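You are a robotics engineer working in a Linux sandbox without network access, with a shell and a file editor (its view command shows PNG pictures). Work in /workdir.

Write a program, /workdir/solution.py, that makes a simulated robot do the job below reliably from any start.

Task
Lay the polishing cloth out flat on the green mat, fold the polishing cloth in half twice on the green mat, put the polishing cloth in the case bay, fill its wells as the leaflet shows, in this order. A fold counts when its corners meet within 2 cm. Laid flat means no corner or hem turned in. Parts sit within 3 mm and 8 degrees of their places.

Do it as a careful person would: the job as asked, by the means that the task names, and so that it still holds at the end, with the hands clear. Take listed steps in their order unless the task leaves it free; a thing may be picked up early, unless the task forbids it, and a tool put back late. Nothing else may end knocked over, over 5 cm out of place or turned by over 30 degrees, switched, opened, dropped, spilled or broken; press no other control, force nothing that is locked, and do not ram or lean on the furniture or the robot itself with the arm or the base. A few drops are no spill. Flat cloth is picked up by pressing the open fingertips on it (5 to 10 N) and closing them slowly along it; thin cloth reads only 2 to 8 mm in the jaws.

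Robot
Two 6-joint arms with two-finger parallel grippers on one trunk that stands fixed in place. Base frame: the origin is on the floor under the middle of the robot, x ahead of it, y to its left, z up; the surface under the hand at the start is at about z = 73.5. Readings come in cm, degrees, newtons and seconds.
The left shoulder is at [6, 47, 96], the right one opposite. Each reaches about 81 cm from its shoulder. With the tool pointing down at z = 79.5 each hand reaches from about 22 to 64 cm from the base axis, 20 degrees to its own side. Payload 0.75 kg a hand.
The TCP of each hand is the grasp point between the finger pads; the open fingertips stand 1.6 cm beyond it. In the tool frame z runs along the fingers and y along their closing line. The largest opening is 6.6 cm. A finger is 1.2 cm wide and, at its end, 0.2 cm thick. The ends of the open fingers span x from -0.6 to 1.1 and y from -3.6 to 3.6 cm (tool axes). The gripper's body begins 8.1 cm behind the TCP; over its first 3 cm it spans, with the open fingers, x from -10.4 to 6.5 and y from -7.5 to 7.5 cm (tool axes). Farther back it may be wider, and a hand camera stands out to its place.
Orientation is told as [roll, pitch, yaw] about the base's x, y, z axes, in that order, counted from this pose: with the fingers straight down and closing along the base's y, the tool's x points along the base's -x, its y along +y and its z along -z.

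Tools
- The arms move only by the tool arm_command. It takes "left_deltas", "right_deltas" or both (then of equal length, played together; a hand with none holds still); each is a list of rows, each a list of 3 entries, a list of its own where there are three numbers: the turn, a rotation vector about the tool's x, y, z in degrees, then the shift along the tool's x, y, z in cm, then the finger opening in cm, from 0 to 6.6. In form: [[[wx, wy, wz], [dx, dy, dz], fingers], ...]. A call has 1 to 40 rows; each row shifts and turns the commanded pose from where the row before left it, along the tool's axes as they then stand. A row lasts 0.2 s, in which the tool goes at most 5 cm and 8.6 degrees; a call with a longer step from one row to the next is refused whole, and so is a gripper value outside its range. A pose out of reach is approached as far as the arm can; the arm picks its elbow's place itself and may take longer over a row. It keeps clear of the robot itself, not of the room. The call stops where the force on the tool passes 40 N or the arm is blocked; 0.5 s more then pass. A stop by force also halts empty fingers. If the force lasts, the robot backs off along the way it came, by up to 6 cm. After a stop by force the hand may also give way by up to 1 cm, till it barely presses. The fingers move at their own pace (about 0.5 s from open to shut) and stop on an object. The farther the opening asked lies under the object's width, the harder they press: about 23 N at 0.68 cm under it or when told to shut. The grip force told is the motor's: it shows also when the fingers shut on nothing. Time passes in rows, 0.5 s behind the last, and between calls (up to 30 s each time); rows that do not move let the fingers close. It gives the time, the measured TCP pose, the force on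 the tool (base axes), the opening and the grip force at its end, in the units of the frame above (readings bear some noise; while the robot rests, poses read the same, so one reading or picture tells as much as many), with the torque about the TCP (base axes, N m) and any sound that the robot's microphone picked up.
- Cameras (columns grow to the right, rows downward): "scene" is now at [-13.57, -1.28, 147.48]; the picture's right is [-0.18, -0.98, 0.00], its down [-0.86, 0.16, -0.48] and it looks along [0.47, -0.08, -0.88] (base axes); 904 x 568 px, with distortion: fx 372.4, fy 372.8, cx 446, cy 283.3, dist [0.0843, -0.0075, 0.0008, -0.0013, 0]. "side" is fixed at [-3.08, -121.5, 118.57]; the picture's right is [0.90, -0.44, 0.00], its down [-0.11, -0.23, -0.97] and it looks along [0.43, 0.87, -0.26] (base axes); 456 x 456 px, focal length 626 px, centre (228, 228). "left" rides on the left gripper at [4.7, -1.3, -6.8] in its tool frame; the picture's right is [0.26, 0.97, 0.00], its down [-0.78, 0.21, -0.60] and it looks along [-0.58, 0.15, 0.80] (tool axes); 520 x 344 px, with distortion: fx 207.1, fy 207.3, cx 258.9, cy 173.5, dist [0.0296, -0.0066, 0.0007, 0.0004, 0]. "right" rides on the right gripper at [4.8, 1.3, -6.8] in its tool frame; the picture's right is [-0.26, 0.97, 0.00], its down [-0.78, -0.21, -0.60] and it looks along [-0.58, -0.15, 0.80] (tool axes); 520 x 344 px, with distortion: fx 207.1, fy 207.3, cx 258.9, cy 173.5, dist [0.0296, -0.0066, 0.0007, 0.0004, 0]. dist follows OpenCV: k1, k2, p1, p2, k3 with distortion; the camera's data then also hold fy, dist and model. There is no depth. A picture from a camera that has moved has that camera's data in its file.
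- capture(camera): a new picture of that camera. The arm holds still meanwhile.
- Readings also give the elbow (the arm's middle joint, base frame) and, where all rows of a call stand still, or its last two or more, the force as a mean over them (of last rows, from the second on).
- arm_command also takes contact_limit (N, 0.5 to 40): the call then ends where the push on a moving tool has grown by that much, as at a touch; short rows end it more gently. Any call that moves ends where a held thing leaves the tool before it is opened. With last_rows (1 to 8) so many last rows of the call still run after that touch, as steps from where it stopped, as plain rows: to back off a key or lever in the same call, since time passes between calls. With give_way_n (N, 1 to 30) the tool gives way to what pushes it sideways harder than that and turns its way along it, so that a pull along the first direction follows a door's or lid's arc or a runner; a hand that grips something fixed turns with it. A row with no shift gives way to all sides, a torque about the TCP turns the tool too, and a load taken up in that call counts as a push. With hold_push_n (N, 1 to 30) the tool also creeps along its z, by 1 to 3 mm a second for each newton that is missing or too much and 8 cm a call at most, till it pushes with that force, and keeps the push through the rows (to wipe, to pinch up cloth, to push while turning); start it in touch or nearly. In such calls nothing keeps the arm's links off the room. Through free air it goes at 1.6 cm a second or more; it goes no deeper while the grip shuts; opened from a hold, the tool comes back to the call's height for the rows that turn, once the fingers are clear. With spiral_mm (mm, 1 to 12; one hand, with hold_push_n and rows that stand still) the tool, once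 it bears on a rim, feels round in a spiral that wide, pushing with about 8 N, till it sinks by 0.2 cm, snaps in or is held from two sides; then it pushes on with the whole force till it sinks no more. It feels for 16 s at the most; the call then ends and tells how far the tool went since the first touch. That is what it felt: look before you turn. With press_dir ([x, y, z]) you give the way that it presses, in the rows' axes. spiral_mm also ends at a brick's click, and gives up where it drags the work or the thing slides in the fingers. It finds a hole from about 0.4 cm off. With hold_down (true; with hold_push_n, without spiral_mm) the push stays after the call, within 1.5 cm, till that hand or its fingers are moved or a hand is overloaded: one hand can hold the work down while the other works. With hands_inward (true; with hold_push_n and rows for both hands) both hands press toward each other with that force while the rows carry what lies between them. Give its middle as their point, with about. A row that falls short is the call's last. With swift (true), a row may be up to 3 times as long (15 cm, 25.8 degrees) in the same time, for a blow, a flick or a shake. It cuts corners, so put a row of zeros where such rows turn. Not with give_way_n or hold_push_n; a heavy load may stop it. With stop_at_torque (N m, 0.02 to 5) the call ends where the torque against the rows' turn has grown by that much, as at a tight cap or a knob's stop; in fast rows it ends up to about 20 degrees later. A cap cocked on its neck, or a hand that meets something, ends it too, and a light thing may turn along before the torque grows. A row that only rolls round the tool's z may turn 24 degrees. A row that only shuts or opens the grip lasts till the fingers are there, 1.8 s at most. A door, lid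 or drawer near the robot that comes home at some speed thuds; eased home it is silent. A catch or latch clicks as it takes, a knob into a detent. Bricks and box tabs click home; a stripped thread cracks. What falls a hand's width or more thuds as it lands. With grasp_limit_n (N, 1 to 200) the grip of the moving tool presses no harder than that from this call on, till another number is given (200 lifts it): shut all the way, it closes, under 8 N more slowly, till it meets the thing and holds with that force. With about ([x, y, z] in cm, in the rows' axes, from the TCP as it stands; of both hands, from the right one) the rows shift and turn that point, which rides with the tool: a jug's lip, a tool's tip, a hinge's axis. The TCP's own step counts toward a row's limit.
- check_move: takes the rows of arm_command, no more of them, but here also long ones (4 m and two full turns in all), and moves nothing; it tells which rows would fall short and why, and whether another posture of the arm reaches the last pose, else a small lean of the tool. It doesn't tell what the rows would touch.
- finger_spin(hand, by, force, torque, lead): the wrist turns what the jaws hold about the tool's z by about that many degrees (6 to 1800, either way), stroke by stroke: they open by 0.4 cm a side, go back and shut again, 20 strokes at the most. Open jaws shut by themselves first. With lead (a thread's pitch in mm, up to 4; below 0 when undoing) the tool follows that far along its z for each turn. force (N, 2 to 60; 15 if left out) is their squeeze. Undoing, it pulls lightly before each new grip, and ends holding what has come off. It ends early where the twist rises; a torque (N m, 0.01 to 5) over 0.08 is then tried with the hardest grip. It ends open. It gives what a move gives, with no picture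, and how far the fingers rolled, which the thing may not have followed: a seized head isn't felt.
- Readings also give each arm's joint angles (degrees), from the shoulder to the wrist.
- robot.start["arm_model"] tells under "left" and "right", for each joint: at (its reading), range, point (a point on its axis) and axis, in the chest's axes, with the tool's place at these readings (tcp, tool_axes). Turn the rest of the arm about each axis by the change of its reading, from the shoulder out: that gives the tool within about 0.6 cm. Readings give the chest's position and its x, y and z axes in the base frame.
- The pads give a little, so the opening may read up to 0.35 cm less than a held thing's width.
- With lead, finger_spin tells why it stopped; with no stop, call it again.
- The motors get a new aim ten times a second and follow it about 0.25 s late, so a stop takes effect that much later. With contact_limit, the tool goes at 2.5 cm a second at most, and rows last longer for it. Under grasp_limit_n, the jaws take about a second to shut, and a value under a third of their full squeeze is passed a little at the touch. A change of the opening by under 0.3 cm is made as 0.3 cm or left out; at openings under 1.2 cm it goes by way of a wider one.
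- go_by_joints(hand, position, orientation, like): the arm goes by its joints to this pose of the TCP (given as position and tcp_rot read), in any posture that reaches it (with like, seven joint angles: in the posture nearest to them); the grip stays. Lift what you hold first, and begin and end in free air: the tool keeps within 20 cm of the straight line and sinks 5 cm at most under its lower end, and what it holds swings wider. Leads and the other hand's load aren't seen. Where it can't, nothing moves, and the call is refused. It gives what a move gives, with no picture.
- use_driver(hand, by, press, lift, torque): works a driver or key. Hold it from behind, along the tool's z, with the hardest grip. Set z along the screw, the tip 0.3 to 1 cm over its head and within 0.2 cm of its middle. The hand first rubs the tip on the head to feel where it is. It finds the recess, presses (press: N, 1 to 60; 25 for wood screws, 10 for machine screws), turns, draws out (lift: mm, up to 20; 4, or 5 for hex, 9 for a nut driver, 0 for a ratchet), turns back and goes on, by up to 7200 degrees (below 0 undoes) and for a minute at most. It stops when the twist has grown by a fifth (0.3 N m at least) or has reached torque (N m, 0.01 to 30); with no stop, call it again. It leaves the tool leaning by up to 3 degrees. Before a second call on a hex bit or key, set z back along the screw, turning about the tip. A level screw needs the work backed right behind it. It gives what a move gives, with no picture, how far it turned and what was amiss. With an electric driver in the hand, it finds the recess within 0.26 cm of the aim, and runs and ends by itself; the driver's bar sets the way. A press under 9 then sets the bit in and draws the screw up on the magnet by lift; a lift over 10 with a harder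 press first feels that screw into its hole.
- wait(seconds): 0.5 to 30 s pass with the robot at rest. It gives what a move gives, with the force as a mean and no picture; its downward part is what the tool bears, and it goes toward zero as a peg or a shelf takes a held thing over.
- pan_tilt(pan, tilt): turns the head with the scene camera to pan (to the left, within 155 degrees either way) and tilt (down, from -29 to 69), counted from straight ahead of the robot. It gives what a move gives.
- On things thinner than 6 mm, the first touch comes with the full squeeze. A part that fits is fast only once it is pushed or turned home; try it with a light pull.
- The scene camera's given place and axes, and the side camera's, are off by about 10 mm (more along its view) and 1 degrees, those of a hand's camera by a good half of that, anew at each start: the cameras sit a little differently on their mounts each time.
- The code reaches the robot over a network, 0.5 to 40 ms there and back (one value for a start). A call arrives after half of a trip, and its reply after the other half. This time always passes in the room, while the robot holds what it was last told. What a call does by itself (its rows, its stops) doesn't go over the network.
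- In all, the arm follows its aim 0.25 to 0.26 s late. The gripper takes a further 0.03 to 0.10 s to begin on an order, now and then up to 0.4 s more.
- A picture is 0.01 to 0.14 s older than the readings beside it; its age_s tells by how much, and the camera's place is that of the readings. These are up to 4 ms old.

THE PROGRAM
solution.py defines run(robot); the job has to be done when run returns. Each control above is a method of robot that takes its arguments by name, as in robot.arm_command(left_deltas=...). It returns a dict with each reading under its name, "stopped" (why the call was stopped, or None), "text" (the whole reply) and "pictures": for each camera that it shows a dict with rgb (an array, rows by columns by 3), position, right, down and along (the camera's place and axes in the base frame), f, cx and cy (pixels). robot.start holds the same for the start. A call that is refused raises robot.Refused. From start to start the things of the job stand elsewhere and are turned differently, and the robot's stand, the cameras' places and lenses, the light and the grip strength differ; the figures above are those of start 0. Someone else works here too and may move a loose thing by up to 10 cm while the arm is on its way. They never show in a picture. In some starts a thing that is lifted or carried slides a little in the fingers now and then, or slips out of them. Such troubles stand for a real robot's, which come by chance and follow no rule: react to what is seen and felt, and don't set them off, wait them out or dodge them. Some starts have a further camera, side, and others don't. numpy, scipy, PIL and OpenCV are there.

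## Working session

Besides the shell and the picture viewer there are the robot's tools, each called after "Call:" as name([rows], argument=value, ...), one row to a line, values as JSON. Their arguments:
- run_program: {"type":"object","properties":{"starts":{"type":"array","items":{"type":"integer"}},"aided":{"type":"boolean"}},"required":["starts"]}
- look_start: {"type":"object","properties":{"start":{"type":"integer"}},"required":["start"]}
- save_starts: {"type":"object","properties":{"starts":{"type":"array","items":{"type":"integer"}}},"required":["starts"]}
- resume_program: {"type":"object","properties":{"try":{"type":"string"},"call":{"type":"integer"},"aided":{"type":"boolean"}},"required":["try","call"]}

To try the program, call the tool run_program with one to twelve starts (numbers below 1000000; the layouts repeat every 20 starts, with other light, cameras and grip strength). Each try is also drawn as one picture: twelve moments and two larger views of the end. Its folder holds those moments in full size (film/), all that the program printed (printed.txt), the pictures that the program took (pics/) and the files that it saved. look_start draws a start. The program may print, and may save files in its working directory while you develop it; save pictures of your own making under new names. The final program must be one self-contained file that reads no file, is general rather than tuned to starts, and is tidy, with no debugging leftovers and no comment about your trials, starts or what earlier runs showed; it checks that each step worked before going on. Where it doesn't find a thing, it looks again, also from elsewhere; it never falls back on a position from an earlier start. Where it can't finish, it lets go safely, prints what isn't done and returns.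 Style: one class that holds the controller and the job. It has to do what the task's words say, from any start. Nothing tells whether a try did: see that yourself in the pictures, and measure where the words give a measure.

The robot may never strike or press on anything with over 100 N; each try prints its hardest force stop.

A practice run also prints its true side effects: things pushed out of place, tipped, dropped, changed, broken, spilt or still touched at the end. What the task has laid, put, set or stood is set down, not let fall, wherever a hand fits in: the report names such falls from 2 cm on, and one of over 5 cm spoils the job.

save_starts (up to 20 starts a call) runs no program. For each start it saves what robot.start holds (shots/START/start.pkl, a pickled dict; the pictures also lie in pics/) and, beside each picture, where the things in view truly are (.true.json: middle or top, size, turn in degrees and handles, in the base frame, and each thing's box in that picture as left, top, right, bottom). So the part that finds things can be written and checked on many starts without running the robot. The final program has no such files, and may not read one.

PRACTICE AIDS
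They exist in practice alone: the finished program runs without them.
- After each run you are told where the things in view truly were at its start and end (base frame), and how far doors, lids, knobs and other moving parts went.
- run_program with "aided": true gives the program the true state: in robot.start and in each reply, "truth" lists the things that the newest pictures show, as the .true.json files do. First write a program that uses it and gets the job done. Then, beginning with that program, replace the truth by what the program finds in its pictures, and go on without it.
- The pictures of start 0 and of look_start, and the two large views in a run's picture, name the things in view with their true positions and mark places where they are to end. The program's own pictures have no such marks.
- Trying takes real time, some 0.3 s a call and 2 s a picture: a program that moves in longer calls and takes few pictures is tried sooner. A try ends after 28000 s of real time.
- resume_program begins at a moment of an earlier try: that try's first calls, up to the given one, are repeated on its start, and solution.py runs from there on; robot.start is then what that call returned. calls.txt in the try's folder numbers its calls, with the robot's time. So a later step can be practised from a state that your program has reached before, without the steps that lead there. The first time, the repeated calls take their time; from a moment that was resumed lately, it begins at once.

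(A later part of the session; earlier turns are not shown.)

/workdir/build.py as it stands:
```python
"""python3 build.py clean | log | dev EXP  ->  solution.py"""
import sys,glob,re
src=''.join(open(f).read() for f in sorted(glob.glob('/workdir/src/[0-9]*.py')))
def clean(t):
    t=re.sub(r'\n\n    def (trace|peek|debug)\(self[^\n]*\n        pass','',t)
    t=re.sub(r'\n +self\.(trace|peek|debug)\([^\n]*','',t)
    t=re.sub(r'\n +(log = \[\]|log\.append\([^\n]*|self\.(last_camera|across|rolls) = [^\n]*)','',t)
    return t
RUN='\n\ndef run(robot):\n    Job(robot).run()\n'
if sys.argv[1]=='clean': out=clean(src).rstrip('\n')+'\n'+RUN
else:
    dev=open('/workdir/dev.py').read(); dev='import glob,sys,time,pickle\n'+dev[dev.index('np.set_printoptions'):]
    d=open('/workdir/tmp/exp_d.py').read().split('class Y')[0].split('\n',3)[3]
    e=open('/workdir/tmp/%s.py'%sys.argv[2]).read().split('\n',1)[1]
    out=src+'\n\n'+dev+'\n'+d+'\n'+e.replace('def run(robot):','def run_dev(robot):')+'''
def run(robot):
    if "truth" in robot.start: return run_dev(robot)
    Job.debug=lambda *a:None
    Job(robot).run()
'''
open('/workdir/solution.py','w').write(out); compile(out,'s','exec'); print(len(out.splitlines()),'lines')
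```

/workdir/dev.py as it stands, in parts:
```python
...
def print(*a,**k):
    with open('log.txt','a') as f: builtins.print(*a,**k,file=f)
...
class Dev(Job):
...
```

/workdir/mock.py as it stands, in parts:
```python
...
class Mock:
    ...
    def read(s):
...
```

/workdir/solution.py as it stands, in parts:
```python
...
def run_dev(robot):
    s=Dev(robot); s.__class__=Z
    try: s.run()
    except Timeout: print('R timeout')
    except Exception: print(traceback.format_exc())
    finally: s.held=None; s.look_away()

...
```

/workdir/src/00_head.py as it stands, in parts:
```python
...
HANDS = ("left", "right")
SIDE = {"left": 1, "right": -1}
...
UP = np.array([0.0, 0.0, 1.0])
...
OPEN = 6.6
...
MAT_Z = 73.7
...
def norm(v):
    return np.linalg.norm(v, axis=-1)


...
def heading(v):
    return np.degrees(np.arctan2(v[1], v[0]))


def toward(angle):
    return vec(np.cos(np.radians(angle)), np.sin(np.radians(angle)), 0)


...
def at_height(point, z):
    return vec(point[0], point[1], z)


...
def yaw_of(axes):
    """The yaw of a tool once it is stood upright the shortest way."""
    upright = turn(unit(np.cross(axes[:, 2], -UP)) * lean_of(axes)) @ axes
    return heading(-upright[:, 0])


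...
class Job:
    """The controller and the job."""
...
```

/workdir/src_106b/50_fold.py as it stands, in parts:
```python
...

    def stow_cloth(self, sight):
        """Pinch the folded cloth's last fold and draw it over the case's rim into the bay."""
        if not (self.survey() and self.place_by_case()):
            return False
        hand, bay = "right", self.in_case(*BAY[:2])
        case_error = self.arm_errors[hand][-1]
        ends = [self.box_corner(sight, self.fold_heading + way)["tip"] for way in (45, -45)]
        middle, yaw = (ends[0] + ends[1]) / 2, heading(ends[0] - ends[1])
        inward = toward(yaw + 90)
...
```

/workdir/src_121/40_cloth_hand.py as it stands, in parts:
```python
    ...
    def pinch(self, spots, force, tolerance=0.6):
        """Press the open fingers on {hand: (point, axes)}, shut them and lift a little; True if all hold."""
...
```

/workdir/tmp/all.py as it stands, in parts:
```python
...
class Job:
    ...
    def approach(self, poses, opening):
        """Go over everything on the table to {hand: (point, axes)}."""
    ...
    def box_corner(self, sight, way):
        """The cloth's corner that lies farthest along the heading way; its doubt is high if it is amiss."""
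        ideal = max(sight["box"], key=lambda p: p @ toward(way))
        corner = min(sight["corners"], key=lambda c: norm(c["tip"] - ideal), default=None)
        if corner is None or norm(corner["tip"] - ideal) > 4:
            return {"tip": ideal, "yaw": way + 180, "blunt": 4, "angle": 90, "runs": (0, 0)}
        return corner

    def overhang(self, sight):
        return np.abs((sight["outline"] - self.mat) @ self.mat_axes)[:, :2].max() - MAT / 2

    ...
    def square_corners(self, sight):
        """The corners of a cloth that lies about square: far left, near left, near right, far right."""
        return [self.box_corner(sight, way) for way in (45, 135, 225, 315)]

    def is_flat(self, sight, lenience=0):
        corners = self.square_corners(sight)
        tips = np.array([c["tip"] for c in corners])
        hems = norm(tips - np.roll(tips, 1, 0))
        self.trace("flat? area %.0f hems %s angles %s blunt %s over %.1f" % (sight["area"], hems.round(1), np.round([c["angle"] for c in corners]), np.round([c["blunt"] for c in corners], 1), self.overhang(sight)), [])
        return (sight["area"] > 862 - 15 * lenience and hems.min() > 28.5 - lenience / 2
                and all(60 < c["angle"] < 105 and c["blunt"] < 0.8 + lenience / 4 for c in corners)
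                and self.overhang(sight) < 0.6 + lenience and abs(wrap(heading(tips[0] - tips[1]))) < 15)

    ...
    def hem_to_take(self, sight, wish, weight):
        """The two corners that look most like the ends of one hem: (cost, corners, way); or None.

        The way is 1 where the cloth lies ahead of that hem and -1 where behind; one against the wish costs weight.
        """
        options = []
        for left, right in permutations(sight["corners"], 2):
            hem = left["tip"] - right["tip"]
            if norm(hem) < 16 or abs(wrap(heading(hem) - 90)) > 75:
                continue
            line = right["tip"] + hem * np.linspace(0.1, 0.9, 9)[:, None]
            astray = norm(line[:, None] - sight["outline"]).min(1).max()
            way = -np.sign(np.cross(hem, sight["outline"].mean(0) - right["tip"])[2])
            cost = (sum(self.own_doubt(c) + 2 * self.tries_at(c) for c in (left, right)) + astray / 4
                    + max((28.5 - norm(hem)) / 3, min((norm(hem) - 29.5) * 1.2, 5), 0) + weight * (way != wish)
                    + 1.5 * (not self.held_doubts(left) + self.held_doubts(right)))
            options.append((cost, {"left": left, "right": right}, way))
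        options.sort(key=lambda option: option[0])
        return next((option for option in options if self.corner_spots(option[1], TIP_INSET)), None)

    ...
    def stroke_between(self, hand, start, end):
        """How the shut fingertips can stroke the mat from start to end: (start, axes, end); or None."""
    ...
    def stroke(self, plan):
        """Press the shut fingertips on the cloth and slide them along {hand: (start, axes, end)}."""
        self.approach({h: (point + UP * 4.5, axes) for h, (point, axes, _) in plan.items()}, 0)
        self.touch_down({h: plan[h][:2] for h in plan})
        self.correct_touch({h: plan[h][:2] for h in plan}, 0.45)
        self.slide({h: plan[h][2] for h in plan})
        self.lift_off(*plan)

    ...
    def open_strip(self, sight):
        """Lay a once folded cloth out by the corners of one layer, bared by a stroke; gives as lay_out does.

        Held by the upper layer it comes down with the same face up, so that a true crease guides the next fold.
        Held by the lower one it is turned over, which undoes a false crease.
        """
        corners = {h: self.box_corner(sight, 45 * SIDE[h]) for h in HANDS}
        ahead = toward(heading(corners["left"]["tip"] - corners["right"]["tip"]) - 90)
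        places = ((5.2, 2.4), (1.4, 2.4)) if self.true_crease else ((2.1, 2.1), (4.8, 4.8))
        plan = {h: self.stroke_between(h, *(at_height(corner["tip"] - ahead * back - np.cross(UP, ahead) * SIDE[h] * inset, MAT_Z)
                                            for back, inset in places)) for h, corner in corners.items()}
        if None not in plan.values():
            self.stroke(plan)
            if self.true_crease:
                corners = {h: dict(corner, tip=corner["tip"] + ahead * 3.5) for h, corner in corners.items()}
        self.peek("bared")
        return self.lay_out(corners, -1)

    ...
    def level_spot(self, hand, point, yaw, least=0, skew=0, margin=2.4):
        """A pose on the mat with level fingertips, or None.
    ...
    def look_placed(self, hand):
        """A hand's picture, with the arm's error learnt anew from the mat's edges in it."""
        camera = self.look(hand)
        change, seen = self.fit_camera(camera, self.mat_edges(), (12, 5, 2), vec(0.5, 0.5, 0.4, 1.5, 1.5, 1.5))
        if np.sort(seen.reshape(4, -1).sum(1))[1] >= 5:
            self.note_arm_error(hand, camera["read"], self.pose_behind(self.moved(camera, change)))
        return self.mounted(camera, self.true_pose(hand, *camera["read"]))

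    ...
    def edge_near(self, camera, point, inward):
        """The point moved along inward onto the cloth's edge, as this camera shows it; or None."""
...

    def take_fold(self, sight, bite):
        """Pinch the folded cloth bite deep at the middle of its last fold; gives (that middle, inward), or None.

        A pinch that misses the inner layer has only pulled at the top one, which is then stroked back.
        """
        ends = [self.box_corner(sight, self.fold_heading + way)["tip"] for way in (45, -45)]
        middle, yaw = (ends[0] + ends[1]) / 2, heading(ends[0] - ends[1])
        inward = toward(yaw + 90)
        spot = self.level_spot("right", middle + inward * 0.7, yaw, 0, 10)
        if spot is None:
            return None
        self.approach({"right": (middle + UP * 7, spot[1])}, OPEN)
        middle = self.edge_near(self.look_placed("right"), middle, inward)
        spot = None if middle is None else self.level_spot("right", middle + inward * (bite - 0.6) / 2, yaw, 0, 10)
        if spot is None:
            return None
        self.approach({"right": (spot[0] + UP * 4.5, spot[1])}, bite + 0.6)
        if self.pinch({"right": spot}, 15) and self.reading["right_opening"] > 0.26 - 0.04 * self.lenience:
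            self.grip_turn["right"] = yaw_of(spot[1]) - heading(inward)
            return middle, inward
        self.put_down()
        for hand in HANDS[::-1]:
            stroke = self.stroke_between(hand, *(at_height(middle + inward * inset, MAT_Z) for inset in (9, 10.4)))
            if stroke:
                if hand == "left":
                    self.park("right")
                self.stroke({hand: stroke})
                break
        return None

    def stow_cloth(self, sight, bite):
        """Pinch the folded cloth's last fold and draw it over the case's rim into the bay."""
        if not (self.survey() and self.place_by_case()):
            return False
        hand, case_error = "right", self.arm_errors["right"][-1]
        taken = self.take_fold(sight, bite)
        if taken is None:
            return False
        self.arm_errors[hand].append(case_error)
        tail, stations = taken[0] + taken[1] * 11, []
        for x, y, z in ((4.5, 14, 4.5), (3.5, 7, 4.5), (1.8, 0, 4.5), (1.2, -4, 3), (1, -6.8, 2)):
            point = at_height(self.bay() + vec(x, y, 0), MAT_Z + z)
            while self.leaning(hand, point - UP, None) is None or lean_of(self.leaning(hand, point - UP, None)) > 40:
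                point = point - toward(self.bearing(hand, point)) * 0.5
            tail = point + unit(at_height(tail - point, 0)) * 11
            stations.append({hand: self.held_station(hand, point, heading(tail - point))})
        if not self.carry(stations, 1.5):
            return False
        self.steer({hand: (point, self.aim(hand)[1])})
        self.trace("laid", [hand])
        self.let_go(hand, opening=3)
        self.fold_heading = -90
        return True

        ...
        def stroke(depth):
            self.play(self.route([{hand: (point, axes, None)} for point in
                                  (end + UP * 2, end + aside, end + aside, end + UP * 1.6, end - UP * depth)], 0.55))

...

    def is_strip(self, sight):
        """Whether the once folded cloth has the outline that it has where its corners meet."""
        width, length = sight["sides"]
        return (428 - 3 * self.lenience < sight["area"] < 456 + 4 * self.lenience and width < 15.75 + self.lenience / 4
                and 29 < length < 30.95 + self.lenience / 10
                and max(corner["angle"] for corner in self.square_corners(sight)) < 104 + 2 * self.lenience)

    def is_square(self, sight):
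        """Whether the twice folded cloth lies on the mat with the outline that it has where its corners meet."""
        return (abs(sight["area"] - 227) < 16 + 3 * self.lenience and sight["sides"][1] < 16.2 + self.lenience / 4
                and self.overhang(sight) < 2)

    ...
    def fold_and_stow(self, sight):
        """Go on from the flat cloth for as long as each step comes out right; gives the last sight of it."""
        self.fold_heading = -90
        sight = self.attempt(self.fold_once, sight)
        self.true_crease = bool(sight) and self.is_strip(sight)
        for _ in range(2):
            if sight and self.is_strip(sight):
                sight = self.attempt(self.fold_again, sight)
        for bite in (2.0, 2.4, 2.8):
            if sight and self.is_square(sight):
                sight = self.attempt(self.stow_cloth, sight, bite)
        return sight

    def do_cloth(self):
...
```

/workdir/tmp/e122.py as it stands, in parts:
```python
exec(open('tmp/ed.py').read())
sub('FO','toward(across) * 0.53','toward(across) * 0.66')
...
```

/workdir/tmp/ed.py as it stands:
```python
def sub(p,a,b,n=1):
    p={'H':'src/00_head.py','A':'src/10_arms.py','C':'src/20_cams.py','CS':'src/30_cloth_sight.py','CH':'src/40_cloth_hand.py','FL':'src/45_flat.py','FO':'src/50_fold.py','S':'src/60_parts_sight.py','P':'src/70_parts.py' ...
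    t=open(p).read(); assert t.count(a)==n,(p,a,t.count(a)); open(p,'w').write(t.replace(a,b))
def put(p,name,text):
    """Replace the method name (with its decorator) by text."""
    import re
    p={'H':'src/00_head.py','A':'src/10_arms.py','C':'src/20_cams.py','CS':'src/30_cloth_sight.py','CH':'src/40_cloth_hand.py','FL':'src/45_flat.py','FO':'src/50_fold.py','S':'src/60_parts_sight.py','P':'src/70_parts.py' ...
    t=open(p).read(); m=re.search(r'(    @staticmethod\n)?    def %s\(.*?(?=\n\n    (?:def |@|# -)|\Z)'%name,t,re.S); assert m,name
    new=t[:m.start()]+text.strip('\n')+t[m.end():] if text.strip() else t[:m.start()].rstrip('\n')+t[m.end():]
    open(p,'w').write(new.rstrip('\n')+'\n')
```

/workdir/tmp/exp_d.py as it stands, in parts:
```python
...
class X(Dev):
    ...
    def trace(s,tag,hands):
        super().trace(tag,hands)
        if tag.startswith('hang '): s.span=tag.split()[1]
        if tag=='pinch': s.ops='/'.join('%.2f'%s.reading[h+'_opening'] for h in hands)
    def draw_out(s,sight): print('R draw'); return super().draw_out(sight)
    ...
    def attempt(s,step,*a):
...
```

```bash
cd /workdir && cp -r src src_122 && python3 - <<'EOF'
exec(open('tmp/ed.py').read())
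put('J','is_strip','''
    def is_strip(self, sight):
        """Whether the once folded cloth has the outline that it has where its corners meet."""
        width, length = sight["sides"]
        angles = np.array([corner["angle"] for corner in self.square_corners(sight)]) - (104, 107, 107, 104)
        return (428 - 3 * self.lenience < sight["area"] < 456 + 4 * self.lenience and width < 15.75 + self.lenience / 4
                and 29 < length < 30.95 + self.lenience / 10 and angles.max() < 2 * self.lenience)
''')
sub('FL','''        plan = {h: self.stroke_between(h, *(at_height(corner["tip"] - ahead * back - np.cross(UP, ahead) * SIDE[h] * inset, MAT_Z)
                                            for back, inset in places)) for h, corner in corners.items()}
        if None not in plan.values():
            self.stroke(plan)
            if self.true_crease:
                corners = {h: dict(corner, tip=corner["tip"] + ahead * 3.5) for h, corner in corners.items()}
''','''
        def strokes(hand):
            for more in range(5):
                inward = np.cross(ahead, UP) * SIDE[hand]
                yield self.stroke_between(hand, *(at_height(corners[hand]["tip"] - ahead * back + inward * (inset + more), MAT_Z)
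                                                  for back, inset in places))

        plan = {h: next(filter(None, strokes(h)), None) for h in HANDS}
        if None in plan.values():
            return 0
        self.stroke(plan)
        if self.true_crease:
            corners = {h: dict(corner, tip=corner["tip"] + ahead * 3.5) for h, corner in corners.items()}
''')
sub('FL','''            if norm(hem) < 16 or abs''','''            if not 16 < norm(hem) < (33 if sight["area"] > 650 else 45) or abs''')
sub('J','''        for bite in (2.0, 2.4, 2.8):
            if sight and self.is_square(sight):
                sight = self.attempt(self.stow_cloth, sight, bite)
        return sight
''','''        return self.attempt(self.stow_cloth, sight) if sight and self.is_square(sight) else sight
''')
put('FO','take_fold','''
    def take_fold(self, sight):
        """Pinch the folded cloth at the middle of its last fold; gives (that middle, inward), or None.

        The jaws have to hold the inner layer too; where they don't, the layers do not lie true.
        """
        ends = [self.box_corner(sight, self.fold_heading + way)["tip"] for way in (45, -45)]
        middle, yaw = (ends[0] + ends[1]) / 2, heading(ends[0] - ends[1])
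        inward = toward(yaw + 90)
        spot = self.level_spot("right", middle + inward * 0.7, yaw, 0, 10)
        if spot is None:
            return None
        self.approach({"right": (middle + UP * 7, spot[1])}, OPEN)
        middle = self.edge_near(self.look_placed("right"), middle, inward)
        spot = None if middle is None else self.level_spot("right", middle + inward * 0.7, yaw, 0, 10)
        if spot is None:
            return None
        self.approach({"right": (spot[0] + UP * 4.5, spot[1])}, 2.6)
        if not (self.pinch({"right": spot}, 15) and self.reading["right_opening"] > 0.26 - 0.04 * self.lenience):
            return None
        self.grip_turn["right"] = yaw_of(spot[1]) - heading(inward)
        return middle, inward
''')
sub('FO','def stow_cloth(self, sight, bite):','def stow_cloth(self, sight):')
sub('FO','self.take_fold(sight, bite)','self.take_fold(sight)')
EOF
cat > tmp/exp_u.py <<'EOF'
exec(open('/workdir/tmp/exp_d.py').read().split('class Y')[0])
PATIENCE=1500
def report(s,tag,sight): print('R',tag,'a%.0f'%sight['area'],'over %.1f'%s.overhang(sight),'#%d'%(s.k-1))
class Z(X):
    LIMIT=1e9
    def draw_back(s,sight): print('R back'); return super().draw_back(sight)
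    def trace(s,tag,hands):
        if tag=='pinch' and getattr(s,'inF2',0): print('R p',*['%s%.2f'%(h[0],s.reading[h+'_opening']) for h in hands])
        super().trace(tag,hands)
    def fold_again(s,sight):
        s.inF2=1; r=super().fold_again(sight); s.inF2=0; return r
    def release_part(s): return Dev.release_part(s)
    def fill_well(s,name):
        t=s.robot.clock; r=Dev.fill_well(s,name); print('R part',name,r,'%.0fs'%(s.robot.clock-t)); return r
def run(robot):
    s=Dev(robot); s.__class__=Z
    try: s.run()
    except Exception: print(traceback.format_exc())
EOF
python3 - <<'EOF'
t=open('/workdir/build.py').read()
t=t.replace('''    if "truth" in robot.start: return run_dev(robot)
    Job.debug=lambda *a:None
    Job(robot).run()
''','''    return run_dev(robot)
''')
open('/workdir/build.py','w').write(t)
EOF
cat mock.py | head -50; grep -n "ROUNDS\|LAYINGS\|PATIENCE" src/00_head.py; grep -n "def put_down" -A22 src/40_cloth_hand.py
```

```text
"""Smoke-test robot: ideal arms, pictures made from saved scene snapshots. usage: Mock(run, state, [snap indices]); job = mock_job(...)"""
import pickle,os,numpy as np,cv2
import dev
from dev import *
from builtins import print
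class Refused(Exception): pass
class Mock:
    Refused=Refused
    def __init__(s,run,snaps,job):
        s.snaps=[pickle.load(open(f'/workdir/runs/{run}/snap_{k:02d}.pkl','rb')) for k in snaps]; s.i=0; s.job=job
        s.start=pickle.load(open('/workdir/shots/0/start.pkl','rb')); s.cmd={h:job.read_tcp(h) for h in HANDS}; s.op={h:OPEN for h in HANDS}; s.t=0; s.n=0
        s.hand={h:job.camera_of(s.start['pictures'][h]) for h in HANDS}; s.held={h:0.2 for h in HANDS}
    def read(s):
        s.n+=1; r={'clock':round(s.t,1),'stopped':None,'text':'','pictures':{}}
        if s.n>4000: raise RuntimeError('endless')
        for h in HANDS:
            p,R=s.cmd[h]; tip=s.job.true_pose(h,p+R@TIP,R)[0]; d=max(0,MAT_Z+0.1-tip[2]); p=p+UP*d
            o=HANDS[h=='left']; gap=s.cmd[h][0]-s.cmd[o][0]
            if s.op[h]==0==s.op[o] and norm(gap)>28: p=p-unit(gap)*(norm(gap)-28)/2
            r[h+'_position']=p.tolist(); r[h+'_tcp_rot']=rpy(R).tolist(); r[h+'_ft_force']=[0,0,round(12*d,1)]; r[h+'_opening']=max(s.op[h],s.held[h]); r[h+'_grip_force']=0; r[h+'_joint angles']=[0]*7
        return r
    def arm_command(s,**k):
        for h in HANDS:
            rows=k.get(h+'_deltas',[]); assert len(rows)<=40
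            for w,d,o in rows:
                assert norm(np.array(d))<=5.001 and norm(np.array(w))<=8.6 and 0<=o<=6.6,(w,d,o)
                p,R=s.cmd[h]; s.cmd[h]=(p+R@d,R@turn(w))
                if s.op[h]==0 and o>0 and (h=='right' or s.op['right']>0): s.i=min(s.i+1,len(s.snaps)-1)
                s.op[h]=o
        s.t+=1; return s.read()
    def check_move(s,**k): return dict(s.read(),text='all rows reach')
    def pan_tilt(s,**k): return s.read()
    def wait(s,**k): return s.read()
    def capture(s,camera):
        tag,cam,mat,_,c,t=s.snaps[s.i]; J=s.job
        if camera=='scene': k=dict(cam); k=dict(k,at=k['at']-J.head_error[:3],axes=turn(-J.head_error[3:])@k['axes']); rgb=cam['rgb']
        elif camera=='side': raise Refused()
        else:
            r=s.read(); p=np.array(r[camera+'_position']); R=s.cmd[camera][1]; tip=p+R@TIP; k=dict(s.hand[camera],name=camera)
            true=J.mounted(k,J.true_pose(camera,tip,R)); y,x=np.mgrid[:344,:520]
            P=J.on_plane(true,np.c_[x.ravel(),y.ravel()],73.8); rgb=J.sample(cam['rgb'].astype(np.float32),J.project(cam,P).reshape(344,520,2))
            o,A=J.told_mount[camera]; k=dict(k,at=tip+R@o,axes=R@A)
        L=k['lens']; r=s.read(); r['truth']=[t,{'name':'green mat','top':J.mat.tolist()}] if t else []
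        if t and c is not None: r['truth'][0]=dict(t,own_corners=c.tolist())
        r['pictures']={camera:dict(rgb=rgb/J.gains[camera],position=k['at'],right=k['axes'][:,0],down=k['axes'][:,1],along=k['axes'][:,2],f=L[0,0],fy=L[1,1],cx=L[0,2],cy=L[1,2],dist=k['dist'])}
        return r
def mock_job(run,snaps):
    class R: start=pickle.load(open('/workdir/shots/0/start.pkl','rb')); Refused=Refused
    fresh=Dev(R); s=Dev.restore(R,run,snaps[0]); s.__dict__=dict(fresh.__dict__,**s.__dict__); s.let_go_at=[]; s.k=0
    s.robot=Spy(Mock(run,snaps,s)); s.setup=lambda:None; s.calibrate_head=lambda:True; s.calibrate_arm=lambda h:True
37:ROUNDS = 12                         # how often the cloth is laid out and folded at the most
38:LAYINGS = 30                        # how often it is taken up in one round to get it flat
39:PATIENCE = 2000                     # seconds after which the cloth is not taken up again
177:    def put_down(self):
178-        """Lower whatever the hands still hold of the cloth onto the mat, and let go."""
179-        holding = list(filter(self.holds, HANDS))
180-        if any(p[2] > MAT_Z + 6 or p[0] < self.mat[0] - TABLE_EDGE + 2 for p, _ in map(self.pose, holding)):
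181-            holding = holding[:1]
182-            self.grip({OTHER[holding[0]]: [3, OPEN, OPEN]})
183-            self.park(OTHER[holding[0]])
184-            self.drag(holding[0], True)
185-        if holding:
186-            self.play(self.route([{h: (at_height(self.aim(h)[0], MAT_Z + 0.5), self.aim(h)[1], None) for h in holding}], 1.5))
187-            self.let_go(*holding)
188-
189-    def hand_gap(self):
190-        return norm(self.pose("left")[0] - self.pose("right")[0])
191-
192-    def draw_taut(self, stations_at, span, most, lag):
193-        """Part the hands till the cloth between them holds them back by lag; gives the span that it allows."""
194-        while span < most and self.carry([stations_at(span)], 1) and span - self.hand_gap() < lag and self.holds_all():
195-            span += 0.7 if span - self.hand_gap() > lag - 0.7 or 26 < span < 33 else 1.3
196-        return self.hand_gap() - 0.3
197-
198-    def trace(self, tag, hands):
199-        pass
```

```bash
cd /workdir && python3 build.py dev exp_u && (time START=800 timeout 200 python3 mock.py 120_start809 3,4,5,5,3,4,5,4,4) 2>&1 | tail -15
```

```text
2521 lines
869 calls; 363 lines
no traceback

real	0m34.132s
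user	0m38.578s
sys	0m0.638s
```

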